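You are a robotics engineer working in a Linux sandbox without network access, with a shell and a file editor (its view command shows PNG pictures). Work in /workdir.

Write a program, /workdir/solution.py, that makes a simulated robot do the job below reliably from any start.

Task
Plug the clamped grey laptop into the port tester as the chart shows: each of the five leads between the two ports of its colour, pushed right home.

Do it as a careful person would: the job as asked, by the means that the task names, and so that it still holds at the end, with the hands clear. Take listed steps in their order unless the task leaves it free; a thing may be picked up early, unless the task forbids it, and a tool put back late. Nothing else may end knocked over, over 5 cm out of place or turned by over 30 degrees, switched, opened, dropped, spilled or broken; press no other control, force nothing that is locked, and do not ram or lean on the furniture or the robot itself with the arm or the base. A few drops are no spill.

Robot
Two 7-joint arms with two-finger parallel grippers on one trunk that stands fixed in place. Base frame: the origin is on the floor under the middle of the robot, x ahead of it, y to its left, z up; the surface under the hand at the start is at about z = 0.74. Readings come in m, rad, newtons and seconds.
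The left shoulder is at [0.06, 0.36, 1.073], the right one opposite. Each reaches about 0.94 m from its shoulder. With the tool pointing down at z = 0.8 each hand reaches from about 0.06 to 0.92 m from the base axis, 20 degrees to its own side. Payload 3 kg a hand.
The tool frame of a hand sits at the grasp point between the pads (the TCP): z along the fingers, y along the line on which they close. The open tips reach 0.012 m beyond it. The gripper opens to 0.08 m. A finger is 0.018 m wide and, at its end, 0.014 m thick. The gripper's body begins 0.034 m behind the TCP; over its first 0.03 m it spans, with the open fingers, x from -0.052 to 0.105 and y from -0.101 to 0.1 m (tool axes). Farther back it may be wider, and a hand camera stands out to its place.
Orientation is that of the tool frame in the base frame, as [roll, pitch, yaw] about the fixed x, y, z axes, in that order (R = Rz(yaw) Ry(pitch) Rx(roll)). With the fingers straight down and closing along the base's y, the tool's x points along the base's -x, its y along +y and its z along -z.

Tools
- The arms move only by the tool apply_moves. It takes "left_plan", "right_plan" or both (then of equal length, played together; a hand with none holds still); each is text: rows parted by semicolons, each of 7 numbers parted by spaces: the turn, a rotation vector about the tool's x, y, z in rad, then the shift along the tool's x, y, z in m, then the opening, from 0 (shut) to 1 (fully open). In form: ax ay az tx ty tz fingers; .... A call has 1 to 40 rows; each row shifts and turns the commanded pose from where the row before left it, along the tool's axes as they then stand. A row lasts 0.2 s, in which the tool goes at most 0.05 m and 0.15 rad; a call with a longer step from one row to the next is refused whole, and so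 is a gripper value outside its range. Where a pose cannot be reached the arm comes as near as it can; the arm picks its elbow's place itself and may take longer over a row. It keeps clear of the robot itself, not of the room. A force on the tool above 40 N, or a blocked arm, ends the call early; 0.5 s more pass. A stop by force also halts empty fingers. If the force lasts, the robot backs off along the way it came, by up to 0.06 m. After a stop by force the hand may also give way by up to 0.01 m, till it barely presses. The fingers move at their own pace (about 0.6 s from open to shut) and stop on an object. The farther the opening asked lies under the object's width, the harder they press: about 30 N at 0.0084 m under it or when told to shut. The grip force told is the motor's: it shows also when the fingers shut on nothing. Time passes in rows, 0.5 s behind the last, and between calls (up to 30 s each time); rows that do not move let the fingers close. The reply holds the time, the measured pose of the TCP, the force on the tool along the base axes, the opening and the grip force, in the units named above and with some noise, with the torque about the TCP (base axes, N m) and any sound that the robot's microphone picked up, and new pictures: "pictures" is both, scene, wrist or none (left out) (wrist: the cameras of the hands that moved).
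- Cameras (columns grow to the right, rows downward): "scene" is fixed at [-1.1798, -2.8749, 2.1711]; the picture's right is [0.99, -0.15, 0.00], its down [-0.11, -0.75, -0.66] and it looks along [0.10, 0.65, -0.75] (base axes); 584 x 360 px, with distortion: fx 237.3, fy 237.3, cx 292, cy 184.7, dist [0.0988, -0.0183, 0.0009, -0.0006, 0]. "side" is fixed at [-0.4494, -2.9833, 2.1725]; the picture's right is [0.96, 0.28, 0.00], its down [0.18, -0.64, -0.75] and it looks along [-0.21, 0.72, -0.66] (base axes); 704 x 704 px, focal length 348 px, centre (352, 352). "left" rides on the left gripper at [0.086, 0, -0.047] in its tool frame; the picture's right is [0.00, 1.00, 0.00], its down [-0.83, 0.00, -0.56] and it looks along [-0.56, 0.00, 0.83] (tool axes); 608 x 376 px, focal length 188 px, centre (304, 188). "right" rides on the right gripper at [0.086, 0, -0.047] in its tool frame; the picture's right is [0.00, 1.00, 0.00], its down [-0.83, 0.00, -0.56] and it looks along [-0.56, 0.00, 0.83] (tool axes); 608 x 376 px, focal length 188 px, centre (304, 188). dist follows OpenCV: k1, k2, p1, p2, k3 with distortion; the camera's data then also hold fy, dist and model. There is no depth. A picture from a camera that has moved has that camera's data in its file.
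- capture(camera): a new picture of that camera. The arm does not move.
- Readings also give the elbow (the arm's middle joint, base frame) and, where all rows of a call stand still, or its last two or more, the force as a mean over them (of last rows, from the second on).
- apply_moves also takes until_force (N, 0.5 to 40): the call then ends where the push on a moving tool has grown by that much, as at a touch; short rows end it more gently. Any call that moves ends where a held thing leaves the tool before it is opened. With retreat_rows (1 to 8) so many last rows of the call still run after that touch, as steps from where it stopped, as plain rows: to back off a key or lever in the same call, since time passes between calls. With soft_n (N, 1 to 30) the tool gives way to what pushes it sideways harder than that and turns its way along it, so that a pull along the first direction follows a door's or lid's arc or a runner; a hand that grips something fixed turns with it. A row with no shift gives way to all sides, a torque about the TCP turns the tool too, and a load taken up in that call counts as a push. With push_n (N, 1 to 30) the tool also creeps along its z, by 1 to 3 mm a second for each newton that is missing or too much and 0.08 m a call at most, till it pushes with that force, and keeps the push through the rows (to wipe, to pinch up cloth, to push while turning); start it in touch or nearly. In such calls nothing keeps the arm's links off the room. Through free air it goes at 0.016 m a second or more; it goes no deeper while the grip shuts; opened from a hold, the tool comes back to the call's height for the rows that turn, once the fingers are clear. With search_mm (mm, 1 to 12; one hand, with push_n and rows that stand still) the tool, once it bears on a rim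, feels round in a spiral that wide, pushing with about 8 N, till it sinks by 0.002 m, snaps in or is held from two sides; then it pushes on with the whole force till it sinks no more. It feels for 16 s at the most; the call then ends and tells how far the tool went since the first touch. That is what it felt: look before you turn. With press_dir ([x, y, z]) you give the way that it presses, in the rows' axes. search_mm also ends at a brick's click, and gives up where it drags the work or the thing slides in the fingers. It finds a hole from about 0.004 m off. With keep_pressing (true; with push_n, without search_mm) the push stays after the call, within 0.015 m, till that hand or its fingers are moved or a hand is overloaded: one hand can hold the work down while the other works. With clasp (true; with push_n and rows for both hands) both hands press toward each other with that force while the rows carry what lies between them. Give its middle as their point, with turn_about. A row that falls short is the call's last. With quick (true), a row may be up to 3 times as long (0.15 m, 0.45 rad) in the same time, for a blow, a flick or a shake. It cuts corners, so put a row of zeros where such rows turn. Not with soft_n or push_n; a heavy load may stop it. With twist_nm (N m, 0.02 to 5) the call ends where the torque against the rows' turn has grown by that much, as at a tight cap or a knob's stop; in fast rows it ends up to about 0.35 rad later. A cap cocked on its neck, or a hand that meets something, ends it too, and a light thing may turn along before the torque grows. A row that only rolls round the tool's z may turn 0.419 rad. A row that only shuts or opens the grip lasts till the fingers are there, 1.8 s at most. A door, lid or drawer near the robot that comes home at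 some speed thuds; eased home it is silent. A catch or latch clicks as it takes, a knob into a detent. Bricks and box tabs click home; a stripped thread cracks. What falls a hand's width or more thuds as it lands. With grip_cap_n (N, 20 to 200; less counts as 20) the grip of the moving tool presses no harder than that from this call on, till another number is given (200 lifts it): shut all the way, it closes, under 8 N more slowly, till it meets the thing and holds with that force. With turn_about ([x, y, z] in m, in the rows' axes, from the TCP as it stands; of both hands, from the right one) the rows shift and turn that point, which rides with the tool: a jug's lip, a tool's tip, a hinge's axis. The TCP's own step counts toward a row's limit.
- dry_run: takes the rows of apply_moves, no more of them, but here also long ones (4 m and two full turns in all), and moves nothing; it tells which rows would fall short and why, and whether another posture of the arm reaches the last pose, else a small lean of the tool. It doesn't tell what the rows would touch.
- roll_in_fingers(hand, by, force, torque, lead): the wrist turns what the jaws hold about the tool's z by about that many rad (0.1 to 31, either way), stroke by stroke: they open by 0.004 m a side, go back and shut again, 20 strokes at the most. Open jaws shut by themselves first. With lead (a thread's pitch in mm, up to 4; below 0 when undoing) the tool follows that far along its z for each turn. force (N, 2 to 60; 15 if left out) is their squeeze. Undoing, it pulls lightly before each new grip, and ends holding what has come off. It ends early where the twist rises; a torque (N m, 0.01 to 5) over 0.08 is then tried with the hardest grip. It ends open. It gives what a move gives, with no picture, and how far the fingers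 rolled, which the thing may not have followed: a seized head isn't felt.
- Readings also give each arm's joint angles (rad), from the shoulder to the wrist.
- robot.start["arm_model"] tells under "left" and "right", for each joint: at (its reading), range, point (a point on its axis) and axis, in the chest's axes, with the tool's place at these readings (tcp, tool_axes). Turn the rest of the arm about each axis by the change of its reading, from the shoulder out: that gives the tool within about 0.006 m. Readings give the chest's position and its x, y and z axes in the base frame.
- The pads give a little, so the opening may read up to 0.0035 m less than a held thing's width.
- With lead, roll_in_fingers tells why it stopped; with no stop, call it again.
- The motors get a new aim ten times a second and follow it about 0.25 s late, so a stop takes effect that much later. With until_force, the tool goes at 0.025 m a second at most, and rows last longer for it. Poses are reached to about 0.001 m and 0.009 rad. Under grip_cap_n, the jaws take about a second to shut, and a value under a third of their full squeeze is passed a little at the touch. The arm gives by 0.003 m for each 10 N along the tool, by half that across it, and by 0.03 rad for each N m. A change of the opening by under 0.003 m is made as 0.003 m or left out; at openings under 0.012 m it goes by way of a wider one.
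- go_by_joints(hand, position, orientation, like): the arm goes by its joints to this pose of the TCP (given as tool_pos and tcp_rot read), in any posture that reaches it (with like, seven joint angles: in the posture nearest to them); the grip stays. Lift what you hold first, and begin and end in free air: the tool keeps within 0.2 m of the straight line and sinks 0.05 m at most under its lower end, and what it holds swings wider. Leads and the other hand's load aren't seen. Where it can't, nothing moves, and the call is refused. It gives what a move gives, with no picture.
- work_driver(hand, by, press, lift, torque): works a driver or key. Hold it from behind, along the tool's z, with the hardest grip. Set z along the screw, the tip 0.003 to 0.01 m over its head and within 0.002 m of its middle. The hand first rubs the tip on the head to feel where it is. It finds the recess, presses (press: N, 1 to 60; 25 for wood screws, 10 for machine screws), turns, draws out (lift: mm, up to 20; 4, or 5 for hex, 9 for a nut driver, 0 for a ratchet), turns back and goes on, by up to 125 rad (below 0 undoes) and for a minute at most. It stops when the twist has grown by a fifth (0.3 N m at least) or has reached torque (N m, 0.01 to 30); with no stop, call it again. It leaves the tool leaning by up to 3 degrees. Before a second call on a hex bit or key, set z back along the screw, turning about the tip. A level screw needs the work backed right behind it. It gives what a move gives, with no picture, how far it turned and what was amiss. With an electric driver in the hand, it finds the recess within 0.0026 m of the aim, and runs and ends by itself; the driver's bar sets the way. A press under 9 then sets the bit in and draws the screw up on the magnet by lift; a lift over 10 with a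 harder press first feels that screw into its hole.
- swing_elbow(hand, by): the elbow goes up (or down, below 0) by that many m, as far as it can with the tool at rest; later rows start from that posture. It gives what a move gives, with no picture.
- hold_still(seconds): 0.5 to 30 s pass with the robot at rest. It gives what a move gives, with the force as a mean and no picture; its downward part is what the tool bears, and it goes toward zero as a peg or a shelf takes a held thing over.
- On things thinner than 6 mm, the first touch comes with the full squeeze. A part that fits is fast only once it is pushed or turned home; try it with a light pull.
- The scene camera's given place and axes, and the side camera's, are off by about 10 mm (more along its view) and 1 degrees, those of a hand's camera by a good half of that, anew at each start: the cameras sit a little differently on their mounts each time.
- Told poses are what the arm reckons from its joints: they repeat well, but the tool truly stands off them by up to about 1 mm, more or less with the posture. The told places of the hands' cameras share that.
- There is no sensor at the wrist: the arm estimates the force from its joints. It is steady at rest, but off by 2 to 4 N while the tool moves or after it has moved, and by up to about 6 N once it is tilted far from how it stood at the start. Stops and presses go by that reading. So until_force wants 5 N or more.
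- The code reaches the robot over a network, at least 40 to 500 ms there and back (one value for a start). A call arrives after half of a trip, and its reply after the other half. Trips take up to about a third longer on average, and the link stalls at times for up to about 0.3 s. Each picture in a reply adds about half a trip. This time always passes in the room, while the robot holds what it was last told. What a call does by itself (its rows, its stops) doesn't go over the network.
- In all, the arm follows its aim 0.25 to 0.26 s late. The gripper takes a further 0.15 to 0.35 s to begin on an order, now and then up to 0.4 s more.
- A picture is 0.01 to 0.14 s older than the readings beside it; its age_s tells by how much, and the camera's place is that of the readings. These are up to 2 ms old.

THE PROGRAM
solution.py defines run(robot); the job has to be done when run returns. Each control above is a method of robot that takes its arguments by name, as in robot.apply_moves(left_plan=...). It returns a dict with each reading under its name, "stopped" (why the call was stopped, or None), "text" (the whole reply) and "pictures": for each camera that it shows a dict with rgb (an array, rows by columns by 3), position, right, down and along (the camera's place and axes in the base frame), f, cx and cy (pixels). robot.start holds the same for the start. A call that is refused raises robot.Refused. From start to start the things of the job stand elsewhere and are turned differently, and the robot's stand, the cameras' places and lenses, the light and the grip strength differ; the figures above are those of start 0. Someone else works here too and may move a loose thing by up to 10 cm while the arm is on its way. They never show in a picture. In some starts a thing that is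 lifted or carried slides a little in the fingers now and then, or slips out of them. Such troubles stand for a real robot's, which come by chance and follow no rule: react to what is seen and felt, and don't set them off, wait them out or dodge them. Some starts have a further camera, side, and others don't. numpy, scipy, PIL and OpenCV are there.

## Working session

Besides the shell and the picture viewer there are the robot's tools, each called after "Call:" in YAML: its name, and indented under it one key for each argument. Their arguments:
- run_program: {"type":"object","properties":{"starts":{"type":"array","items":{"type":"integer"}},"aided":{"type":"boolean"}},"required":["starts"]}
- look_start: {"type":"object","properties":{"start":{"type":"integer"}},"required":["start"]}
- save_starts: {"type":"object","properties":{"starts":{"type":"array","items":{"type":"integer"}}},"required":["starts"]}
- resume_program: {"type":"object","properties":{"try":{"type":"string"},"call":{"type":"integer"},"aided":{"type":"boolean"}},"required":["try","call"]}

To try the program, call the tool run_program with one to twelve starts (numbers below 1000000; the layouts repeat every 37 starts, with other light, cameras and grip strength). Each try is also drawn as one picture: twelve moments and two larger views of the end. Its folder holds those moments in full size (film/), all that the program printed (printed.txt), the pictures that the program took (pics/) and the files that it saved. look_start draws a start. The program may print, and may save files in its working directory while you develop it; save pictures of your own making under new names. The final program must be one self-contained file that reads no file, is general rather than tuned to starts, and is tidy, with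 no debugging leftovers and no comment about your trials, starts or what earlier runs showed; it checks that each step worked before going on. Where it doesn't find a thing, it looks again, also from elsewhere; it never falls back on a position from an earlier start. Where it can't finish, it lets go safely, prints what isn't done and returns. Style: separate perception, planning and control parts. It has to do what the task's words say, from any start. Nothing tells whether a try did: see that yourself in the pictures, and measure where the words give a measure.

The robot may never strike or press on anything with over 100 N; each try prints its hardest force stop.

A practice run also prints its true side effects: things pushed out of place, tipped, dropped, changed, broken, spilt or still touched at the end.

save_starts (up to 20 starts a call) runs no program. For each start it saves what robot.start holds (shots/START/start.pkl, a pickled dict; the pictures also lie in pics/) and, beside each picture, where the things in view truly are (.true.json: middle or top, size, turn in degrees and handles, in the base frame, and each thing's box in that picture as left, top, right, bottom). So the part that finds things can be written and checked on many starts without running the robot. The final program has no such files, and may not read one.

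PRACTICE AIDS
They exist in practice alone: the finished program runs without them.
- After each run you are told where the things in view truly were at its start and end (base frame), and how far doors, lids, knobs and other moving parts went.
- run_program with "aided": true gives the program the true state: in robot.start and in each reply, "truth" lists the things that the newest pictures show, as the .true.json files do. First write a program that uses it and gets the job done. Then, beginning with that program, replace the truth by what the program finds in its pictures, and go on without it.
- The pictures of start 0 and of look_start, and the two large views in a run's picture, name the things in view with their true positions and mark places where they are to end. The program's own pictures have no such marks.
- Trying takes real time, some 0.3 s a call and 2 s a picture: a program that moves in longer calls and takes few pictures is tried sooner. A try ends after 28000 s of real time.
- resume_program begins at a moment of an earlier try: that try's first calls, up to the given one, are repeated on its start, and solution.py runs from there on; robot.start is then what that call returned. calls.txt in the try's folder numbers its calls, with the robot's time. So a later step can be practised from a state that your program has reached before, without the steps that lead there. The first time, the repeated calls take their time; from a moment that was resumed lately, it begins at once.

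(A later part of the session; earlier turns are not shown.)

```bash
cd /workdir; cat dev/src/60_arm.py dev/src/65_port.py
```

```text
# ----------------------------------------------------------------------------------------------
# Control
# ----------------------------------------------------------------------------------------------


class Arms:
    """Both arms: turns poses into rows, and keeps the newest readings and the sounds heard."""

    MAX_ROWS = 40
    SNAG_FORCE = 11

    def __init__(self, robot):
        self.robot = robot
        self.reading = robot.start
        self.cameras = {side: Camera() for side in SIDES}
        self.opening = {side: self.width(side) for side in SIDES}
        self.sounds = Counter()
        self.snags = 0

    def position(self, side):
        return np.array(self.reading[f'{side}_tool_pos'])

    def axes(self, side):
        return Rotation.from_euler('xyz', self.reading[f'{side}_tcp_rot']).as_matrix()

    def pose(self, side):
        return Pose.from_axes(self.position(side), self.axes(side))

    def width(self, side):
        return self.reading[f'{side}_grip_width']

    def is_at(self, side, pose):
        return (np.linalg.norm(self.position(side) - pose.position) < 0.005
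                and Rotation.from_matrix(self.axes(side).T @ pose.axes).magnitude() < 0.06)

    def listen(self, reply):
        for sound in ('snap', 'pop'):
            self.sounds[sound] += str(reply.get('heard')).count(sound)
        return reply

    def heard(self, sound):
        """How often a sound has come since this was last asked."""
        return self.sounds.pop(sound, 0)

    def look(self, side):
        fingers = [self.position(side) + corners @ self.axes(side).T
                   for corners in finger_corners(self.width(side))]
        return View(self.listen(self.robot.capture(camera=side))['pictures'][side], self.cameras[side], fingers)

    def rows_through(self, side, goals, step=0.045, turn=0.13):
        """Rows that lead from the present pose through the goals."""
        rows = []
        start, position, axes = self.pose(side), self.position(side), self.axes(side)
        for goal in goals:
            shift, swing = goal.position - start.position, goal.angles - start.angles
            count = int(max(np.linalg.norm(shift) / step, np.linalg.norm(swing) / turn)) + 1
            for share in np.arange(1, count + 1) / count:
                pose = Pose(start.position + share * shift, *start.angles + share * swing)
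                spin = Rotation.from_matrix(axes.T @ pose.axes).as_rotvec()
                spin *= min(1.0, 0.149 / (np.linalg.norm(spin) + 1e-9))
                rows.append([*spin, *axes.T @ (pose.position - position), self.opening[side]])
                position, axes = pose.position, axes @ Rotation.from_rotvec(spin).as_matrix()
            start = goal
        return rows

    def rest_rows(self, side, count):
        return [[0.0] * 6 + [self.opening[side]]] * count

    def play(self, plans, **options):
        """Play rows for one or both hands. Returns whether they ran to their end."""
        length = max(map(len, plans.values()))
        plans = {side: rows + self.rest_rows(side, length - len(rows)) for side, rows in plans.items()}
        for first in range(0, length, self.MAX_ROWS):
            texts = {f'{side}_plan': '; '.join(
                ' '.join(f'{value:.6f}' for value in (*row[:6], min(1.0, row[6] / FULL_OPENING)))
                for row in rows[first:first + self.MAX_ROWS]) for side, rows in plans.items()}
            self.reading = self.listen(self.robot.apply_moves(**texts, **options))
            if self.reading['stopped']:
                return False
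        return True

    def move(self, side, *goals, step=0.045, **options):
        return self.play({side: self.rows_through(side, goals, step)}, **options)

    def move_both(self, goals):
        return self.play({side: self.rows_through(side, goals[side]) + self.rest_rows(side, 1) for side in goals})

    def carry(self, side, *goals):
        """Move what is held, but stop if its cord snags. Each snag lets the next pull be a little harder."""
        if self.move(side, *goals, step=0.01, until_force=min(self.SNAG_FORCE + 3 * self.snags, 30)):
            return True
        note('SNAG', self.reading['stopped'], np.array(self.reading[f'{side}_ft_force']), self.width(side))
        self.snags += self.width(side) > 0.001
        return False

    def shift(self, side, offset, **options):
        return self.move(side, self.pose(side).shifted(offset), **options)

    def screw(self, side, angle=0.0, advance=0.0):
        """Turn about the fingers' direction and go along it."""
        count = int(max(abs(angle) / 0.25, abs(advance) / 0.01)) + 1
        return self.play({side: [[0.0, 0.0, angle / count, 0.0, 0.0, advance / count, self.opening[side]]] * count})

    def press(self, side, direction, force, goals=(), **options):
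        """Keep pushing along a direction, at rest or on the way through some goals."""
        rows = self.rows_through(side, goals, 0.001) or self.rest_rows(side, 3)
        return self.play({side: rows}, push_n=force, press_dir=(self.axes(side).T @ direction).tolist(), **options)

    def route(self, side, goal, height):
        """Poses that lead to a goal by way of at least this height."""
        here = self.pose(side)
        ends = [pose.at_height(height) for pose in (here, goal) if pose.position[2] < height - 0.005]
        return [*ends, goal]

    def restore_posture(self, side, goal):
        """Go to a goal by the joints, if the arm fell short of it or its elbow or wrist has wandered."""
        joints = self.reading[f'{side}_joint angles']
        if self.is_at(side, goal) and abs(joints[0] - joints[2]) < 0.5 and abs(joints[4]) < 0.6:
            return
        try:
            self.reading = self.listen(self.robot.go_by_joints(
                hand=side, position=goal.position.tolist(), like=list(self.robot.start[f'{side}_joint angles']),
                orientation=Rotation.from_matrix(goal.axes).as_euler('xyz').tolist()))
            note('restored', side, np.array(self.reading[f'{side}_joint angles']), self.is_at(side, goal), self.reading['stopped'])
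        except self.robot.Refused as refusal:
            print(f'The {side} arm keeps its posture:', refusal)

    def set_opening(self, side, opening):
        self.opening[side] = opening
        return self.play({side: self.rest_rows(side, 2)})


class PortWork:
    """What one hand does with a plug at its port."""

    SEARCH_FORCE = 26
    FIRM_FORCE = 31
    SLEEVE_GAP = 0.008

    def __init__(self, arms, grasp, device, colour):
        self.arms, self.grasp, self.device, self.colour = arms, grasp, device, colour
        self.side, self.kind = grasp.side, KINDS[colour]
        self.ahead = device.axes[:, 0]
        arms.heard('snap')

    def pose(self, gap):
        return port_pose(self.grasp, self.device, self.colour, gap)

    @property
    def home_gap(self):
        return self.kind.front - self.kind.tip

    def snapped(self, stage):
        note(stage, (self.arms.position(self.side) - self.pose(self.home_gap).position) @ self.device.axes * 1000, self)
        return self.arms.heard('snap') > 0

    def feel_in(self):
        """Feel for the port with the plug's nose, and push on."""
        self.arms.move(self.side, self.pose(0.012), step=0.01)
        self.arms.move(self.side, self.pose(0.005), step=0.004)
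        self.arms.press(self.side, self.ahead, self.SEARCH_FORCE, search_mm=5)
        return self.snapped('search')

    def nose_is_in(self):
        return (self.arms.position(self.side) - self.pose(0.0).position) @ self.ahead > 0.0052

    def regrip(self):
        """Take the plug anew where it rests in the port. Returns whether it is there."""
        arms, side = self.arms, self.side
        self.grasp = squared_grasp(self.grasp, self.colour)
        arms.set_opening(side, self.kind.width + 0.007)
        arms.move(side, self.pose(self.home_gap + 0.004).shifted(-UP * SAG), step=0.006)
        arms.set_opening(side, 0.0)
        return arms.width(side) > 0.7 * self.kind.height

    def push_firmly(self):
        self.arms.shift(self.side, self.ahead * 0.016, step=0.0007, until_force=self.FIRM_FORCE)
        return self.snapped('firm')

    def push_from_behind(self):
        """Push on the plug's shoulders with the fingers astride its sleeve, and rock it up and down."""
        arms, side, kind = self.arms, self.side, self.kind
        arms.set_opening(side, kind.width + 0.007)
        behind = self.pose(kind.grip_place - kind.rear + FINGER_WIDTH / 2).shifted(-UP * SAG)
        arms.move(side, behind, step=0.008)
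        arms.set_opening(side, self.SLEEVE_GAP)
        arms.shift(side, self.ahead * 0.026, step=0.0007, until_force=self.FIRM_FORCE)
        if self.snapped('behind'):
            return True
        for rise in (0.002, -0.004, 0.006, -0.008):
            arms.press(side, self.ahead, 30, [arms.pose(side).shifted(UP * rise)])
            if self.snapped('rock'):
                return True
        return False

    def withdraw(self):
        self.arms.move(self.side, self.pose(0.03), step=0.005)
        self.arms.heard('pop')

    def push_home(self):
        """Returns whether the plug has snapped in. If not, it is drawn back from the port."""
        if self.feel_in():
            return True
        if self.nose_is_in() and self.regrip():
            if self.snapped('regrip') or self.push_firmly() or self.push_from_behind():
                return True
            self.regrip()
        self.withdraw()
        return False


class NoseTurn:
    """The free hand takes a held plug by its nose and turns it until it sits flat and straight.

    The left hand stays nearly upright, which keeps its elbow off the wall.
    """

    OPENING = 0.032

    def __init__(self, arms, grasp, colour, spot):
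        self.arms, self.grasp, self.colour, self.spot = arms, grasp, colour, spot
        self.side, self.helper, self.kind = grasp.side, OTHER[grasp.side], KINDS[colour]
        self.yaw, self.lean = (-np.pi / 2, 0.2) if self.side == 'left' else (np.pi / 2, 1.25)
        self.axis = frame(self.yaw, self.lean)[:, 0]
        self.quarter = np.pi / 2 if self.helper == 'right' else -np.pi / 2

    def holder_pose(self):
        return Pose(self.spot - frame(self.yaw, self.lean) @ self.grasp.to_plug, self.yaw,
                    self.lean + self.grasp.pose.tilt)

    def helper_pose(self, gap):
        """With its tips this far before the plug's body."""
        return Pose(self.spot + self.axis * (self.kind.front + gap + FINGER_TIP), -self.yaw, np.pi / 2 - self.lean)

    def take_nose(self):
        """Shut the helper on the nose, close to the body. The spot follows the plug."""
        arms, helper = self.arms, self.helper
        for _ in range(5):
            arms.move(helper, self.helper_pose(0.0), step=0.006, until_force=10)
            arms.set_opening(helper, 0.0)
            note('nose', arms.width(helper), arms.width(self.side), self)
            if arms.width(helper) < 0.0015:
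                break
            if arms.width(helper) < arms.width(self.side) - 0.0025:
                return True
            arms.set_opening(helper, self.OPENING)
            self.spot = self.spot + self.axis * 0.0025
        return False

    def turn_once(self):
        """Returns whether the plug is now held across its width."""
        arms, side, helper = self.arms, self.side, self.helper
        by_edges = arms.width(side) > self.kind.width + 0.0005
        arms.set_opening(side, self.OPENING)
        turned = arms.screw(helper, angle=self.quarter / (1 + by_edges))
        was_on_side = arms.width(helper) < np.mean(self.kind.hole) - 0.0016
        self.grasp = squared_grasp(self.grasp, self.colour)
        arms.move(side, self.holder_pose().shifted(self.axis * -0.001), step=0.005)
        arms.set_opening(side, 0.0)
        note('turned', arms.width(helper), arms.width(side), self)
        arms.set_opening(helper, self.OPENING)
        arms.screw(helper, advance=-0.03)
        rolled = Rotation.from_matrix(arms.axes(helper).T @ self.helper_pose(0.0).axes).as_rotvec()
        arms.screw(helper, angle=rolled[2])
        return turned and (was_on_side and not by_edges or self.kind.round_nose)

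    def holding(self):
        return self.arms.width(self.side) > 0.7 * self.kind.height

    def run(self, helper_rest):
        """Returns whether it worked. The hands swing round while upright, so that no wrist flips over."""
        arms, side, helper = self.arms, self.side, self.helper
        upright = Pose(self.spot - UP * 0.03, self.yaw)
        waiting = Pose(self.spot + heading_vector(self.yaw) * 0.2 + UP * 0.08, -self.yaw)
        if not arms.carry(side, *arms.route(side, upright, upright.position[2])):
            return False
        arms.move(side, self.holder_pose(), step=0.025)
        done = False
        if self.holding() and arms.is_at(side, self.holder_pose()):
            way = [waiting, self.helper_pose(0.12)] if helper == 'right' else [self.helper_pose(0.12)]
            arms.opening[helper] = self.OPENING
            arms.move(helper, *way, self.helper_pose(0.025))
            for _ in range(4):
                if done or not self.holding() or not self.take_nose():
                    break
                done = self.turn_once()
            arms.set_opening(helper, self.OPENING)
            arms.move(helper, *way[::-1], helper_rest)
        arms.move(side, upright, step=0.025)
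        return done and self.holding()
```

```bash
cd /workdir; cat dev/src/70_job.py
```

```text
def note(*words):
    pass


class Job:
    """The whole job, step by step."""

    MAX_STEPS = 60
    CARRY_HEIGHT = 0.09
    TRAVEL_HEIGHT = 0.115
    TAUT_HEIGHT = 0.24
    LOOSE_GAP = 0.001
    SURVEY_POSES = (Pose(np.array([-0.13, 0.15, 0.16]), 0.0, -0.3), Pose(np.array([-0.06, 0.26, 0.16]), 0.0, -0.3),
                    Pose(np.array([-0.17, 0.125, 0.115]), 0.0, 0.1), Pose(np.array([-0.04, 0.125, 0.16]), 0.0, -0.3),
                    Pose(np.array([-0.17, 0.27, 0.14]), 0.0, -0.2))
    RESTING_POSES = {'left': Pose(np.array([0.6, 0.27, 1.25])), 'right': Pose(np.array([0.6, -0.33, 1.25]))}

    def __init__(self, robot):
        self.arms = Arms(robot)
        self.devices = []
        self.history = []
        self.phantoms = []
        self.views = []
        self.pushes = Counter()

    @property
    def middle(self):
        return middle_of(self.devices)

    def missing(self):
        return [(colour, device) for colour in COLOURS for device in self.devices if colour not in device.seated]

    def travel(self, goals):
        """Take the hands to their goals, high above everything."""
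        height = self.middle[2] + self.TRAVEL_HEIGHT
        return self.arms.move_both({side: self.arms.route(side, goal, height) for side, goal in goals.items()})

    def hover(self, side, pose, opening):
        """Bring one empty hand to a pose and the other out of its way."""
        self.arms.opening[side] = opening
        self.travel({side: pose, OTHER[side]: self.RESTING_POSES[OTHER[side]]})
        return self.arms.is_at(side, pose)

    def let_go(self, side):
        """Open, as wide as there is room so that no cord stays caught, and rise."""
        arms, here = self.arms, self.arms.pose(side)
        openings = arms.width(side) + np.array([0.008, 0.018, 0.034])
        room = clearance(here.position + hand_points(openings) @ here.axes.T, self.devices)
        arms.set_opening(side, min(FULL_OPENING, max([openings[0], *openings[room > 0.006]])))
        arms.move(side, here.at_height(max(here.position[2], self.middle[2] + 0.06)), step=0.02)
        if not self.rises_freely(side):
            self.shed(side)

    def rises_freely(self, side):
        """Raise an empty hand so high that a seated lead which has caught on a finger would stop it."""
        here = self.arms.pose(side)
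        goal = here.at_height(max(here.position[2], self.middle[2] + self.TAUT_HEIGHT))
        return self.arms.move(side, goal, step=0.005, until_force=8)

    def shed(self, side):
        """Turn the finger that a cord hangs on away from the ports, so that the cord slides off."""
        arms = self.arms
        arms.opening[side] = FULL_OPENING
        way = 1 if arms.axes(side)[:, 0] @ arms.reading[f'{side}_torque'] > 0 else -1
        for way in (way, -way) * 2:
            spot = self.middle + (-0.09, 0.0, 0.105)
            arms.move(side, arms.pose(side).at_height(spot[2]), step=0.02)
            arms.move(side, Pose(spot, arms.pose(side).yaw), step=0.01, until_force=12)
            arms.move(side, replace(arms.pose(side), yaw=way * (1.57 if (way > 0) == (side == 'right') else 1.2)),
                      until_force=15)
            note('shed', side, way)
            if self.rises_freely(side):
                return

    def find_devices(self):
        arms = self.arms
        for x, y, z in ((0.42, 0.19, 0.98), (0.50, 0.19, 0.95), (0.46, 0.13, 1.0), (0.54, 0.24, 0.98)):
            arms.move_both({'left': [Pose(np.array([x, y, z]), 0.0, 0.25)],
                            'right': [Pose(np.array([x, y - 0.35, z]), 0.0, 0.25)]})
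            found = []
            for side in SIDES:
                view = arms.look(side)
                arms.cameras[side].table_rgb = measure_table_colour(view)
                found.append(find_port_rows(view))
            if all(len(rows) == 2 for rows in found):
                self.devices = [found[0][0], found[1][1]]
                if self.calibrate_cameras():
                    return True
        return False

    def calibrate_cameras(self):
        arms, views, agreeing = self.arms, {side: [] for side in SIDES}, {}
        poses = [Pose(np.array([-0.09, 0.0, 0.10]), 0.0, 0.25), Pose(np.array([-0.06, -0.04, 0.07]), 0.5, 0.25),
                 Pose(np.array([-0.06, 0.0, 0.06]), 0.0, -0.05), Pose(np.array([-0.06, 0.04, 0.07]), -0.5, 0.2),
                 Pose(np.array([-0.05, 0.0, 0.05]), 0.0, 0.35)]
        for pose in poses:
            arms.move_both({side: [pose.shifted(device.centre + (0, outward, 0))]
                            for side, device, outward in zip(SIDES, self.devices, (0.015, -0.015))})
            for side, device in zip(SIDES, self.devices):
                views[side].append(arms.look(side))
                if pose is poses[0]:
                    device.centre = find_depth(views[side][0], device).centre
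                    if calibrate(arms.cameras[side], device, views[side], (0.03, 0.004)) < 2:
                        return False
        for side, device in zip(SIDES, self.devices):
            agreeing[side] = calibrate(arms.cameras[side], device, views[side], (0.015, 0.004, 0.002))
            note('calibrated', side, agreeing[side], device.centre, device.yaw, arms.cameras[side].mount)
        return min(agreeing.values()) >= 10

    def look_over_table(self, pose):
        """A view with the left hand at this pose from the middle, and one from its mirror image."""
        self.arms.opening = dict.fromkeys(SIDES, 0.03)
        goals = {side: replace(pose, position=self.middle + pose.position * (1, mirror, 1))
                 for side, mirror in zip(SIDES, (1, -1))}
        self.travel(goals)
        if pose is self.SURVEY_POSES[0]:
            for side in SIDES:
                self.arms.restore_posture(side, goals[side])
        return [self.arms.look(side) for side in SIDES]

    def next_step(self):
        """Look at the table, from more places if need be, and decide what to do."""
        wanted, self.views, step = Counter(colour for colour, _ in self.missing()), [], None
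        for poses, last in ((self.SURVEY_POSES[:3], False), (self.SURVEY_POSES[3:], True)):
            self.views += [view for pose in poses for view in self.look_over_table(pose)]
            survey = Survey(self.views, self.devices)
            leads = {colour: survey.find_plugs(colour, count, self.phantoms) for colour, count in wanted.items()}
            unseen = wanted - Counter(plug.colour for plugs in leads.values() for plug in plugs)
            if last or not unseen:
                step = Planner(survey, leads, unseen, self.devices, self.history).choose(guessing=last)
            note('step', survey, list(leads.values()), step)
            if step and step.cost < FAIR_COST:
                break
        return step

    def sight(self, side, plug):
        """Look at a plug from close by. Returns it as it is seen now, or None if it isn't there."""
        view, solids = self.arms.look(side), solids_of(self.devices)
        near = PlugFitter([view], solids, self.middle)
        seen = best_of(near.match(replace(plug, heading=plug.heading + turn), near.weights(plug.position), 0.012)
                       for turn in (-0.2, 0.0, 0.2))
        note('close up', seen.quality, (seen.position - plug.position) * 1000)
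        if seen.quality < PLUG_QUALITY - 0.07 or np.linalg.norm(seen.position - plug.position) > 0.007:
            self.phantoms += [plug] * (seen.quality < PHANTOM_QUALITY)
            return None
        fitter = PlugFitter([*self.views, view], solids, self.middle)
        return fitter.settled(fitter.refine(plug))

    def come_down(self, side, pose):
        """Lower the open fingers until they are at the table. Returns whether they got there."""
        arms = self.arms
        if not arms.move(side, pose.shifted(UP * 0.02), step=0.005, until_force=9):
            note('early stop', (arms.position(side) - pose.position) * 1000, arms.reading[f'{side}_ft_force'][2])
            if arms.position(side)[2] - pose.position[2] > 0.028:
                return False
        for aside in (0.0, 0.002, -0.002):
            goal = pose.shifted(pose.axes[:, 1] * aside + UP * 0.0012)
            if aside:
                arms.move(side, arms.pose(side).shifted(UP * 0.004), goal.shifted(UP * 0.018), step=0.01)
            arms.move(side, goal, step=0.003, until_force=7)
            note('down', (arms.position(side) - pose.position) * 1000, arms.reading['stopped'], arms.reading[f'{side}_ft_force'][2])
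            if arms.position(side)[2] - pose.position[2] < 0.0058:
                return arms.reading[f'{side}_ft_force'][2] < 8 or arms.shift(side, UP * 0.001)
        return False

    def pick(self, step):
        """Take hold of the plug or its cord. Returns the step as it was carried out, or None."""
        arms, grasp, plug = self.arms, step.grasp, step.plug
        side, pose = grasp.side, grasp.pose
        if not self.hover(side, pose.shifted(UP * 0.06), grasp.opening):
            note('hover not reached', arms.reading['stopped'])
            return None
        if step.action != 'drag':
            plug = self.sight(side, plug)
            if plug is None:
                return None
            pose = pose.shifted(plug.position - step.plug.position)
            pose = pose.at_height(grasp_height(self.middle[2], pose.tilt, plug.position[2]))
        if not self.come_down(side, pose):
            return None
        arms.set_opening(side, 0.0)
        note('grip', arms.width(side), (arms.position(side) - pose.position) * 1000, 'pitch', round(np.degrees(plug.pitch)), step)
        if step.action == 'drag':
            return step if 0.001 < arms.width(side) < 0.0065 else None
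        kind, width = KINDS[plug.colour], arms.width(side) + GRIP_GIVE
        if not kind.height - 0.0012 < width < max(kind.width + 0.0023, np.hypot(kind.width, kind.height) - 0.001):
            return None
        upright = kind.height if width > (kind.width + kind.height) / 2 else kind.width
        to_plug = np.r_[grasp.to_plug[:2], plug.position[2] + (upright - plug.shape.height) / 2 - arms.position(side)[2]]
        return replace(step, plug=plug, grasp=replace(grasp, width=width, to_plug=to_plug))

    def lift_path(self, step, here, height):
        """Poses that raise what is held, after drawing the plug out from under a device's edge."""
        plug = step.plug
        if step.action == 'drag':
            back = here.position[0] - (self.middle[0] - 0.115)
        else:
            back = 0.004 - clearance(plug.position + heading_vector(plug.heading)[None] * plug.shape.tip, self.devices)
        low = here.shifted(UP * (height if step.action == 'drag' else 0.012))
        away = low.shifted((-max(back, 0.0), 0, 0))
        return [low, away, away.at_height(here.position[2] + height)]

    def lay_down(self, step, height):
        """Take what is held to its parking place, or else back, and lower it. Returns whether it got there."""
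        arms, side = self.arms, step.grasp.side
        parked = step.parking is not None and arms.carry(side, step.parking.shifted(UP * height))
        if not parked and arms.width(side) > 0.001:
            arms.carry(side, self.lift_path(step, step.grasp.pose, height)[-1])
        low = replace(arms.pose(side), tilt=step.grasp.pose.tilt)
        low = low.at_height((step.parking if parked else step.grasp.pose).position[2] + 0.0015)
        if arms.move(side, low.shifted(UP * 0.016), step=0.005, until_force=8):
            arms.move(side, low, step=0.002, until_force=6)
        note('laid', arms.width(side), arms.reading['stopped'])
        return parked

    def park(self, step):
        side, height = step.grasp.side, 0.022 if step.action == 'drag' else 0.04
        lifted = self.arms.carry(side, *self.lift_path(step, self.arms.pose(side), height))
        return self.lay_down(step if lifted else replace(step, parking=None), height)

    def square_up(self, grasp, colour):
        """Have the other hand set the plug right. Returns the new grasp, or None."""
        turn = NoseTurn(self.arms, grasp, colour, self.middle + (-0.19, 0.0, 0.17))
        return turn.grasp if turn.run(self.RESTING_POSES[turn.helper]) else None

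    def insert(self, step):
        """Carry the held plug to its port and seat it, or else lay it down again."""
        arms, device, colour = self.arms, step.device, step.plug.colour
        grasp, pitch = levelled_grasp(step.grasp, step.plug.pitch)
        side, kind = grasp.side, KINDS[colour]
        square = kind.lies_flat(grasp.width) and abs(pitch) < 0.1 and -grasp.to_plug[2] < 0.0128 * np.cos(grasp.pose.tilt)
        height = self.middle[2] + self.CARRY_HEIGHT

        def holding():
            return arms.width(side) > 0.7 * kind.height

        free = arms.carry(side, *self.lift_path(step, arms.pose(side), height - arms.position(side)[2]))
        for attempt in range(3):
            if free and (attempt or not square):
                grasp = self.square_up(grasp, colour)
            if grasp is None or not free or not holding():
                break
            work = PortWork(arms, grasp, device, colour)
            free = arms.carry(side, *arms.route(side, work.pose(0.03), height))
            note('carried', arms.width(side), arms.reading['stopped'], work)
            if not (free and holding() and arms.is_at(side, work.pose(0.03))):
                break
            if work.push_home():
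                device.seated.add(colour)
                return True
            grasp = work.grasp
        if holding():
            arms.carry(side, arms.pose(side).at_height(max(height, arms.position(side)[2])))
            self.lay_down(step, self.CARRY_HEIGHT)
        return False

    def look_along_faces(self):
        """For each device, the plugs that show in it, and how far each of them stands out."""
        self.arms.opening = dict.fromkeys(SIDES, FULL_OPENING)
        self.travel({side: Pose(device.centre + (-0.015, inward * 0.01, 0.08), inward * np.pi / 2)
                     for side, device, inward in zip(SIDES, self.devices, (-1, 1))})
        return [seating_gaps(self.arms.look(side), device) for side, device in zip(SIDES, self.devices)]

    def check_ports(self, pulled=0):
        """Push on each plug that isn't home as thought, and on more until those that were pulled are found.

        Returns whether all was in order.
        """
        doubts = []
        for device, gaps in zip(self.devices, self.look_along_faces()):
            for colour in device.seated | set(gaps):
                gap = gaps[colour] if colour in device.seated and colour in gaps else 1.0
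                doubts.append((gap if self.pushes[colour, id(device)] < 3 else 0.0, colour, device))
        in_order = True
        for gap, colour, device in sorted(doubts, key=lambda doubt: -doubt[0]):
            if gap > self.LOOSE_GAP or pulled > 0:
                pulled -= self.try_seat(device, colour) is not False
                in_order = False
        return in_order

    def try_seat(self, device, colour):
        """Push on a plug that should be seated. Returns whether it snapped, or None if it is gone."""
        side = serving_side(device, colour)
        grasp = squared_grasp(Grasp(side, Pose(np.zeros(3)), 0.0, 0.0, np.zeros(3), False, 0.0), colour)
        work = PortWork(self.arms, grasp, device, colour)
        above = work.pose(work.home_gap + 0.004)
        self.hover(side, above.shifted(UP * 0.03), KINDS[colour].width + 0.008)
        self.arms.move(side, above, step=0.004, until_force=10)
        self.pushes[colour, id(device)] += 1
        snapped = None
        if work.regrip():
            snapped = work.push_firmly() or self.pushes[colour, id(device)] > 1 and work.push_from_behind()
        device.seated = device.seated - {colour} if snapped is None else device.seated | {colour}
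        note('tried', colour, snapped)
        self.let_go(side)
        return snapped

    def take_step(self, step):
        held = self.pick(step)
        done = held is not None and (self.insert(held) if step.action == 'insert' else self.park(held))
        self.let_go(step.grasp.side)
        note('done', done, dict(+self.arms.sounds))
        if done and step.action == 'insert':
            del self.pushes[step.plug.colour, id(step.device)]
        else:
            self.history.append((step, not done))

    def work(self):
        lost = 0
        for _ in range(self.MAX_STEPS):
            if pulled := self.arms.heard('pop'):
                self.check_ports(pulled)
            elif not self.missing():
                if self.check_ports():
                    return
            elif step := self.next_step():
                self.take_step(step)
            elif (lost := lost + 1) > 2:
                return
            else:
                self.check_ports()
                for side in SIDES:
                    self.travel(self.RESTING_POSES)
                    self.shed(side)

    def stand_clear(self):
        for side in SIDES:
            self.let_go(side)
        self.travel(self.RESTING_POSES)


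def run(robot):
    job = Job(robot)
    if not job.find_devices():
        print('Not done: the ports were not found, so nothing was plugged in.')
        return
    try:
        job.work()
    except robot.Refused as refusal:
        print('A move was refused:', refusal)
    job.stand_clear()
    for colour, device in job.missing():
        print(f"Not done: the {colour} lead is not in the {'laptop' if device is job.devices[0] else 'tester'}.")
```

```bash
cd /workdir; cat dev/src/20_view.py; cat dev/debug.py; cat dev/t_plan2.py; cat dev/t_sv.py
```

```text
# ----------------------------------------------------------------------------------------------
# Perception
# ----------------------------------------------------------------------------------------------

TABLE_TINT = np.float32([0.513, 0.427, 0.333])
CONTRAST = {'yellow': np.float32([1, 1, -1]), 'blue': np.float32([-1, 0, 2]), 'red': np.float32([2, -1, 0]),
            'white': np.float32([1, 1, 1]), 'green': np.float32([-1, 2, 0])}


class Camera:
    """What is learnt about a hand camera: its offset on the mount, and how it renders the table."""

    def __init__(self):
        self.mount = np.zeros(6)
        self.table_rgb = np.array([100.0, 82.0, 60.0], np.float32)


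class View:
    """One picture and the geometry that goes with it."""

    def __init__(self, picture, camera, fingers=()):
        self.rgb = np.asarray(picture['rgb'])
        self.camera = camera
        self.fingers = list(fingers)
        self.told_origin = np.asarray(picture['position'], float)
        self.told_axes = np.stack([picture[name] for name in ('right', 'down', 'along')], 1)
        self.focal = picture['f']
        self.centre = np.array([picture['cx'], picture['cy']]) - 0.5
        self.cover_maps = None

    def pose(self, mount=None):
        mount = self.camera.mount if mount is None else mount
        return (self.told_origin + self.told_axes @ mount[:3],
                self.told_axes @ Rotation.from_rotvec(mount[3:]).as_matrix())

    def project(self, points, mount=None):
        origin, axes = self.pose(mount)
        local = (points - origin) @ axes
        return local[..., :2] / np.maximum(local[..., 2:], 1e-4) * self.focal + self.centre

    def shows(self, points, border=0):
        pixels = self.project(points)
        limit = np.array(self.rgb.shape[1::-1]) - 1 - border
        return np.all((pixels >= border) & (pixels <= limit), axis=-1)

    def sample(self, image, points):
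        """Values of an image of this view at a two-dimensional array of points in space."""
        pixels = np.clip(self.project(points), -9, 9999).astype(np.float32)
        return cv2.remap(image, pixels[..., 0], pixels[..., 1], cv2.INTER_LINEAR)

    def pixel_size(self, points):
        """The length that one pixel spans at these points."""
        return np.linalg.norm(points - self.pose()[0], axis=-1) / self.focal

    def unobstructed(self, solids=()):
        """1 at the pixels that show neither the fingers nor one of the solids (sets of corners)."""
        mask = np.ones(self.rgb.shape[:2], np.float32)
        for corners in [*self.fingers, *solids]:
            outline = cv2.convexHull(np.clip(self.project(corners), -9999, 9999).astype(np.int32))
            cv2.fillConvexPoly(mask, outline, 0)
        return cv2.erode(mask, np.ones((3, 3)))

    def looks_before(self, point):
        """1 at the pixels that show the level of a point nearer to the robot than that point."""
        (origin, axes), (rows, columns) = self.pose(), np.indices(self.rgb.shape[:2])
        rays = np.dstack([columns - self.centre[0], rows - self.centre[1], np.full(rows.shape, self.focal)]) @ axes.T
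        return np.float32(rays[..., 0] * (point[2] - origin[2]) > rays[..., 2] * (point[0] - origin[0]))

    def balanced(self):
        """The picture scaled so that white plastic in full light reads 1 in each channel."""
        image = cv2.GaussianBlur(self.rgb.astype(np.float32), (0, 0), 0.6) / self.camera.table_rgb
        level = image.mean(-1)
        like_table = (np.ptp(image, axis=-1) < 0.1 * level) & (level > 0.5) & (level < 1.5)
        exposure = np.median(level[like_table]) if like_table.mean() > 0.03 else 1.0
        return image * TABLE_TINT / exposure

    def cover(self, colour):
        """For each pixel, how much of it is covered by that colour (0 to 1)."""
        if self.cover_maps is None:
            self.cover_maps = colour_cover(self.balanced())
        return self.cover_maps[colour]

    def cover_by_others(self, colour):
        return np.max([self.cover(other) for other in COLOURS if other != colour], axis=0)


def ramp(value, low, high):
    return np.clip((value - low) / (high - low), 0, 1).astype(np.float32)


def colour_cover(image):
    red, green, blue = np.moveaxis(image, -1, 0)

    def excess(more, less):
        return (more - less) / (more + less + 0.05)

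    return {
        'yellow': ramp(excess(green, blue), 0.15, 0.5) * ramp(excess(red, green), -0.08, 0.0),
        'blue': ramp(excess(blue, red), -0.05, 0.38) * ramp(excess(blue, green), 0.0, 0.1)
        * ramp(blue - red, 0.02, 0.08),
        'red': ramp(excess(red, green), 0.12, 0.42),
        'white': ramp(image.min(-1), 0.40, 0.78),
        'green': ramp(excess(green, red), -0.04, 0.28) * ramp(excess(green, blue), 0.10, 0.17),
    }


def level_grid(xs, ys, z):
    x, y = np.meshgrid(xs, ys, indexing='ij')
    return np.stack([x, y, np.full_like(x, z)], -1)


def measure_table_colour(view):
    """Median colour of the bare table ahead of the robot."""
    points = level_grid(np.arange(0.44, 0.56, 0.005), np.arange(-0.2, 0.3, 0.005), NOMINAL_TABLE_Z)
    return np.median(view.sample(view.rgb, points)[view.shows(points)], axis=0).astype(np.float32)


@dataclass
class Device:
    """A box with a row of five ports in its face. The colours run from right to left."""
    centre: np.ndarray
    yaw: float
    colours: tuple
    seated: set = field(default_factory=set)

    @property
    def axes(self):
        return frame(self.yaw)

    def offset(self, colour):
        return PORT_PITCH * (self.colours.index(colour) - 2)

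    def port(self, colour):
        return self.centre + self.axes[:, 1] * self.offset(colour)

    def face_points(self, middle, half_width, half_height, step):
        across, up = np.meshgrid(np.arange(-half_width, half_width + step / 2, step),
                                 np.arange(-half_height, half_height + step / 2, step))
        return middle + across[..., None] * self.axes[:, 1] + up[..., None] * UP

    def boxes(self, overhang=0.0):
        """The body, and each seated plug with so much of its cord, as (low, high) in the device's axes."""
        boxes = [((0, -DEVICE_HALF_WIDTH, -PORT_HEIGHT), (DEVICE_DEPTH, DEVICE_HALF_WIDTH, DEVICE_TOP))]
        for colour in self.seated:
            kind, middle = KINDS[colour], self.offset(colour)
            boxes.append(((kind.rear - kind.front - SLEEVE_LENGTH - overhang, middle - kind.width / 2, -kind.height / 2),
                          (0, middle + kind.width / 2, kind.height / 2)))
        return boxes


def middle_of(devices):
    """The point on the table halfway between the rows of ports."""
    return np.mean([device.centre for device in devices], axis=0) - UP * PORT_HEIGHT


def solids_of(devices):
    """The corners of all that stands fixed."""
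    return [device.centre + box_corners(*box) @ device.axes.T for device in devices for box in device.boxes()]


def find_port_rows(view):
    """Rough places of the rows of five differently coloured plates in a distant view."""
    step = 0.003
    pitch, wing = round(PORT_PITCH / step), round(0.011 / step)
    points = level_grid(np.arange(0.48, 0.88, step), np.arange(-0.55, 0.6, step),
                        NOMINAL_TABLE_Z + PORT_HEIGHT)
    slots = []
    for colour in COLOURS:
        cover = view.sample(view.cover(colour), points)

        def beside(cells):
            return np.roll(cover, cells, 1), np.roll(cover, -cells, 1)

        plate = np.minimum(*beside(wing - 1)) - np.maximum(*beside(pitch))
        slots.append([np.roll(plate, (2 - slot) * pitch, 1) for slot in range(5)])
    slots = np.array(slots)
    score = cv2.GaussianBlur((slots.max(0).mean(0) + slots.max(1).mean(0)) / 2, (0, 0), 1.0)
    rows = []
    for _ in range(2):
        i, j = np.unravel_index(score.argmax(), score.shape)
        if score[i, j] < 0.25:
            break
        order = linear_sum_assignment(-slots[:, :, i, j].T)[1]
        rows.append(Device(points[i, j].copy(), 0.0, tuple(COLOURS[k] for k in order)))
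        score[:, max(0, j - 5 * pitch):j + 5 * pitch] = 0
    return sorted(rows, key=lambda row: -row.centre[1])


def plate_template(colour, half_width, half_height, step):
    across, up = np.meshgrid(np.arange(-half_width, half_width + step / 2, step),
                             np.arange(-half_height, half_height + step / 2, step))
    kind = KINDS[colour]
    radial = np.hypot if kind.round_nose else np.maximum
    hole = radial(abs(across) / kind.hole[0], abs(up) / kind.hole[1]) < 0.5
    plate = (abs(across) < PLATE_SIZE[0] / 2) & (abs(up) < PLATE_SIZE[1] / 2)
    return cv2.GaussianBlur((plate & ~hole).astype(np.float32), (0, 0), 0.0007 / step)


def best_shift(view, device, colours, leeway, fine):
    """How far these ports together are seen off their places on the face, and how well they match."""
    step, half = (0.0002, (0.013, 0.008)) if fine else (0.0005, (0.020, 0.013))
    total = 0
    for colour in colours:
        image = view.rgb.astype(np.float32) @ CONTRAST[colour] if fine else view.cover(colour)
        points = device.face_points(device.port(colour), half[0] + leeway, half[1] + leeway, step)
        total = total + cv2.matchTemplate(view.sample(image, points), plate_template(colour, *half, step),
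                                          cv2.TM_CCOEFF_NORMED)
    _, quality, _, (column, row) = cv2.minMaxLoc(total / len(colours))
    return (column * step - leeway) * device.axes[:, 1] + (row * step - leeway) * UP, quality


def sight_ports(view, device, leeway):
    """The pixels at which the middles of the ports are seen, as pairs (colour, pixel)."""
    colours = [colour for colour in device.colours if view.shows(device.port(colour), 12)]
    fine = leeway < 0.005
    groups = [[colour] for colour in colours] if fine else [colours] * (len(colours) > 2)
    sightings = []
    for group in groups:
        shift, quality = best_shift(view, device, group, leeway, fine)
        if quality > (0.8 if fine else 0.4):
            sightings += [(colour, view.project(device.port(colour) + shift)) for colour in group]
    return sightings


def find_depth(view, device):
    """The device, moved toward or away from the robot until its row of ports has the size that it shows."""
    trials = [replace(device, centre=device.centre + (depth, 0, 0)) for depth in np.arange(-0.05, 0.051, 0.01)]
    return max(trials, key=lambda trial: best_shift(view, trial, trial.colours, 0.03, False)[1])


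def calibrate(camera, device, views, leeways):
    """Fit the camera's mount and the device's place to the ports in the views.

    Returns the number of sightings that agree with the result.
    """
    agreeing = 0
    for leeway in leeways:
        sightings = [(view, *sighting) for view in views for sighting in sight_ports(view, device, leeway)]
        if len(sightings) < 3:
            return 0

        def misfit(values):
            trial = Device(values[6:9], values[9], device.colours)
            errors = [view.project(trial.port(colour), values[:6]) - pixel
                      for view, colour, pixel in sightings]
            priors = [values[:3] / 0.006, values[3:6] / 0.012,
                      [(values[8] - NOMINAL_TABLE_Z - PORT_HEIGHT) / 0.002, values[9] / 0.1]]
            return np.concatenate(errors + [0.3 * np.concatenate(priors)])

        fit = least_squares(misfit, np.r_[camera.mount, device.centre, device.yaw],
                            loss='soft_l1', f_scale=0.5, x_scale=0.01)
        camera.mount, device.centre, device.yaw = fit.x[:6], fit.x[6:9], fit.x[9]
        errors = np.linalg.norm(fit.fun[:2 * len(sightings)].reshape(-1, 2), axis=1)
        agreeing = int((errors < 0.8).sum())
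    return agreeing




import pickle, time, traceback
_LOG = open('log.txt', 'w'); _TXT = open('texts.txt', 'w'); _REC = []; _STATE = {}
_BGR = {'yellow': (0, 220, 255), 'blue': (255, 90, 30), 'red': (30, 30, 255), 'white': (255, 255, 255), 'green': (40, 220, 40)}
def _fmt(w):
    if isinstance(w, np.ndarray): return '[' + ' '.join('%.4g' % round(float(v), 4 if _STATE.get('fine') else 1) for v in w.ravel()) + ']'
    if isinstance(w, float): return '%.4g' % w
    return str(w)[:70].replace('stopped in row','stop').replace(' hand): the force on the tool','')
def _draw(sv, leads, step):
    im = np.zeros(sv.seen.shape + (3,), np.float32) + 40 * sv.seen[..., None]
    for c in COLOURS: im = np.maximum(im, sv.maps[c][..., None] * np.float32(_BGR[c]) * 0.85)
    top = np.max([sv.heights[c] * (sv.maps[c] > 0.3) for c in COLOURS], 0)
    im = np.ascontiguousarray(cv2.resize(im.astype(np.uint8), None, fx=2, fy=2))
    im[::2, ::2][(top > 0.015) & (np.indices(top.shape).sum(0) % 2 == 0)] = 0
    px = lambda p: tuple(int(v) for v in ((np.asarray(p)[:2] - sv.corner) / sv.STEP * 2 + .5)[::-1])
    for p in sum(leads, []):
        cv2.arrowedLine(im, px(p.position), px(p.position + 0.035 * heading_vector(p.heading)), (255, 0, 255), 1)
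    if step:
        g = step.grasp
        for pose, col in ((g.pose, (255, 255, 0)), (step.parking, (0, 140, 255))):
            if pose is None: continue
            for f in finger_corners(g.opening):
                pts = pose.position + f[f[:, 2] > 0] @ pose.axes.T
                cv2.polylines(im, [cv2.convexHull(np.int32([px(q) for q in pts]))], True, col, 1)
            pts = pose.position + box_corners((-.022, -.103, -.034), (.022, .103, -.034)) @ pose.axes.T
            cv2.polylines(im, [cv2.convexHull(np.int32([px(q) for q in pts]))], True, col, 1)
    return im[::-1, ::-1].copy()
def _true(side, colour, ref):
    job = _STATE['job']; arms = job.arms
    if not arms.robot.start.get('truth'): return ''
    arms.look(side); tr = _REC[-1]['truth']; th = tr['things'] if isinstance(tr, dict) else tr
    th = [t for t in th if t['name'].endswith('plug') and t['name'].startswith(colour)]
    if not th: return '{unseen}'
    t = min(th, key=lambda t: np.linalg.norm(np.array(t['centre']) - arms.position(side))); c = np.array(t['centre'])
    off = (c - arms.position(side)) @ frame(arms.pose(side).yaw) * 1000
    out = '{v%d hand %.0f %.0f p%d' % (len(_REC) - 1, off[0], off[2], t['tilt'] - 90)
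    if ref is not None:
        out += ' port %.1f %.1f %.1f' % tuple((c - ref) * 1000)
    return out + ' ext%.0f}' % ((np.ptp(t['foot_top_z']) - KINDS[colour].height) * 1000)
def note(*words):
    job = _STATE['job']; t = job.arms.reading['t']
    last = words[-1]
    if words[0] == 'gaps':
        _, device, gaps, usual = words; tr = _REC[-1]['truth'] or []; th = tr['things'] if isinstance(tr, dict) else tr; words = ['gaps', 'usual', round(usual * 1000, 1)]
        for c, g in gaps.items():
            home = device.port(c) - device.axes[:, 0] * KINDS[c].front
            true = [round((home - t['centre'])[0] * 1000, 1) for t in th if t['name'].endswith('plug') and t['name'].startswith(c) and np.linalg.norm(home - t['centre']) < 0.02]
            words += ['%s %.1f (%s)' % (c[0], g * 1000, ' '.join(map(str, true)))]
    if isinstance(last, PortWork):
        text = job.arms.reading['text']; extra = []
        if words[0] == 'search':
            _TXT.write(text + '\n\n'); _TXT.flush()
        if job.arms.sounds['snap']: extra = ['SNAP']
        words = [*words[:-1], *extra, _true(last.side, last.colour, last.device.port(last.colour) - last.ahead * last.kind.front)]
    elif isinstance(last, NoseTurn): words = [*words[:-1], _true(last.side, last.colour, None), 'j7', job.arms.reading[last.helper + '_joint angles'][6]]
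    elif words[0] == 'inspect':
        a = job.arms; _REC[-1]['holder'] = dict(pos=a.position(last.side), axes=a.axes(last.side), width=a.width(last.side), colour=words[-2], to_plug=last.to_plug.copy(), tilt=last.pose.tilt)
        words = [*words[:-2], 'v%d' % (len(_REC) - 1), _true(last.side, words[-2], None)]
    elif words[0] == 'grip': words = [*words[:-1], _true(last.grasp.side, last.plug.colour, None)]
    if words[0] == 'done':
        words = [*words, 'elbow', _STATE.pop('elbow', 0)]
    _STATE['fine'] = words[0] in ('step', 'calibrated')
    if words[0] == 'step':
        _, sv, leads, step = words; n = _STATE['n'] = _STATE.get('n', 0) + 1
        im = _draw(sv, leads, step)
        words = ['STEP', n, 'pic', len(_REC), ' '.join('%s%.2f' % (p.colour[0] if p.shape == KINDS[p.colour] else p.colour[0].upper(), p.quality) for p in sum(leads, []))]
        if step:
            g = step.grasp; p = step.plug
            words += ['\n    ', step.action, p.colour, 'LT'[step.device is job.devices[1]], g.side, 'at', (p.position - job.middle)[:2].round(3), 'head', round(np.degrees(p.heading)), 'pitch', round(np.degrees(p.pitch)), 'z', round((g.pose.position[2] - job.middle[2]) * 1000),
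                      'yaw', round(np.degrees(g.pose.yaw)), 'tilt', g.pose.tilt, 'open', round(g.opening, 3), 'cost', round(g.cost, 2), round(step.cost, 2)]
            cv2.putText(im, '%d %s %s %s' % (n, step.action, p.colour, g.side), (5, 20), 0, 0.7, (255, 255, 255), 2)
        cv2.imwrite('map%02d.png' % n, im)
    print('%6.1f' % t, *map(_fmt, words), file=_LOG, flush=True)
_look = Arms.look
def _look2(self, side):
    real = self.robot
    class Spy:
        def capture(_, **k):
            r = real.capture(**k); _STATE['last'] = r; return r
    self.robot = Spy()
    try: v = _look(self, side)
    finally: self.robot = real
    r = _STATE['last']; job = _STATE['job']
    pic = dict(r['pictures'][side]); name = 'v%03d.png' % len(_REC)
    cv2.imwrite(name, np.asarray(pic.pop('rgb'))[..., ::-1])
    _REC.append(dict(side=side, pic=pic, file=name, truth=r.get('truth'), pos=self.position(side), axes=self.axes(side), width=self.width(side),
                     caller=traceback.extract_stack()[-2].name, t=self.reading['t'], step=_STATE.get('n', 0), seated=[set(d.seated) for d in job.devices]))
    return v
Arms.look = _look2
_play = Arms.play
def _play2(self, plans, **options):
    ok = _play(self, plans, **options); r = self.reading
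    if r['left_elbow'][1] > max(0.425, _STATE.get('elbow', 0)): print('%6.1f' % r['t'], 'ELB', round(r['left_elbow'][1], 3), traceback.extract_stack()[-3].name, np.round(r['left_tool_pos'], 2), round(self.pose('left').yaw, 1), file=_LOG, flush=True)
    _STATE['elbow'] = max(_STATE.get('elbow', 0), r['left_elbow'][1])
    if r['stopped'] and not ('until_force' in options and 'changed by as much' in r['stopped']) and 'search_mm' not in options:
        print('%6.1f' % r['t'], 'STOP', traceback.extract_stack()[-3].name, str(r['stopped'])[:160], file=_LOG, flush=True)
    if r.get('heard') and 'snap' not in str(r['heard']): print('%6.1f' % r['t'], 'HEARD', r['heard'], file=_LOG, flush=True)
    return ok
Arms.play = _play2
_init = Job.__init__
def _init2(self, robot):
    _init(self, robot); _STATE['job'] = self
Job.__init__ = _init2
_run = run
Job.MAX_STEPS = 34
def run(robot):
    try: _run(robot)
    except Exception:
        traceback.print_exc(file=_LOG); print(traceback.format_exc()[-600:])
    finally:
        job = _STATE['job']; _LOG.flush()
        pickle.dump(dict(views=_REC, devices=[(d.centre, d.yaw, d.colours) for d in job.devices],
                         cameras={s: (c.mount, c.table_rgb) for s, c in job.arms.cameras.items()}), open('rec.pkl', 'wb'))
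exec(open('/workdir/dev/t_sv.py').read().split("if __name__")[0])
dbg=open('/workdir/dev/debug.py').read(); _BGR=BGR; exec(dbg[dbg.index('def _draw'):dbg.index('def _true')])
out=[]
G=list(groups('runs/02[2-5]_*')); rng=np.random.default_rng(int(sys.argv[1]))
for k in rng.choice(len(G),6,replace=False):
    d,g=G[k]; r,view,devs=load(d); D=devs(g[0]); t=time.time(); sv=Survey([view(i) for i in g],D)
    wanted=Counter(c for c in COLOURS for x in D if c not in x.seated)
    leads={c:sv.find_plugs(c,n,[]) for c,n in wanted.items()}; unseen=wanted-Counter(p.colour for v in leads.values() for p in v); t1=time.time()
    P=Planner(sv,leads,unseen,D,[]); s=P.choose(True)
    print(d,g[0],'%.1f %.1f'%(t1-t,time.time()-t1),dict(unseen),P.uppers,{c:round(v,1) for c,v in P.regrets().items()})
    if s: print('   ',s.action,s.plug.colour,s.plug.hidden,round(s.grasp.cost,1),round(s.cost,1),'z',round((s.grasp.pose.position[2]-sv.level)*1000))
    out.append(cv2.resize(_draw(sv,list(leads.values()),s),(760,312),interpolation=cv2.INTER_AREA))
cv2.imwrite('view/a.png',np.vstack([np.hstack(out[i:i+2]) for i in (0,2,4)]))
exec(open('/workdir/dev/base.py').read())
def groups(pattern, least=6):
    for d in sorted(glob.glob(pattern)):
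        if not os.path.exists(d+'/rec.pkl'): continue
        V=pickle.load(open(d+'/rec.pkl','rb'))['views']; g=[]
        for i,v in enumerate(V+[dict(caller='',pos=np.zeros(3),side='')]):
            if v['caller']=='look_over_table' and not (len(g)>=2 and len(g)%2==0 and np.linalg.norm(v['pos']-V[g[0]]['pos'])<0.005): g.append(i)
            else:
                if len(g)>=least: yield d,g
                g=[i] if v['caller']=='look_over_table' else []
def truth_of(r,g):
    out=[]
    for i in g:
        for q in true_plugs(r['views'][i]['truth']):
            if not any(o[0]==q[0] and np.linalg.norm(o[1]-q[1])<0.004 for o in out): out.append(q)
    return out
def picture(sv,plugs,size=(720,296)):
    im=np.zeros(sv.seen.shape+(3,),np.float32)+30*sv.seen[...,None]
    for c in COLOURS: im=np.maximum(im,sv.maps[c][...,None]*np.float32(BGR[c]))
    B=np.stack([sv.maps[c] for c in COLOURS],-1); H=np.stack([sv.heights[c] for c in COLOURS],-1)
    top=np.take_along_axis(H,B.argmax(-1)[...,None],-1)[...,0]
    hm=cv2.applyColorMap(np.uint8(np.clip(top/0.06,0,1)*255),cv2.COLORMAP_JET)*(B.max(-1)>0.25)[...,None]
    up=lambda x: np.ascontiguousarray(cv2.resize(np.uint8(x),None,fx=2,fy=2))
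    im,hm=up(im),up(hm); px=lambda p:tuple(int(v) for v in ((np.asarray(p)[:2]-sv.corner)/sv.STEP*2+.5)[::-1])
    for p in plugs:
        cv2.arrowedLine(im,px(p.position),px(p.position+0.035*heading_vector(p.heading)),(255,0,255),1)
        for q in p.cord[::2]: cv2.circle(im,px(q),1,(0,0,0),-1)
    return np.hstack([cv2.resize(x[::-1,::-1],size,interpolation=cv2.INTER_AREA) for x in (im,hm)])
if __name__=='__main__':
    G=list(groups('runs/02[2-5]_*')); print(len(G))
    rng=np.random.default_rng(int(sys.argv[1])); out=[]
    for k in rng.choice(len(G),4,replace=False):
        d,g=G[k]; g=g[:6]; r,view,devs=load(d); D=devs(g[0]); t=time.time()
        sv=Survey([view(i) for i in g],D); t1=time.time()
        P=[p for c in COLOURS for p in sv.find_plugs(c,sum(c not in x.seated for x in D),[])]
        print(d,g[0],'%.1f %.1f'%(t1-t,time.time()-t1),'wanted',10-sum(len(x.seated) for x in D),'found',len(P)); T=truth_of(r,g)
        for p in P:
            q=min([q for q in T if q[0]==p.colour],key=lambda q:np.linalg.norm(q[1]-p.position))
            print('  %s q%.2f err'%(p.colour,p.quality),((p.position-q[1])*1000).round(1),'pitch %d true %d'%(np.degrees(p.pitch),q[3]-90),'z',round((q[1][2]-.74)*1000))
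        out.append(picture(sv,P))
    cv2.imwrite('view/a.png',np.vstack(out))
```

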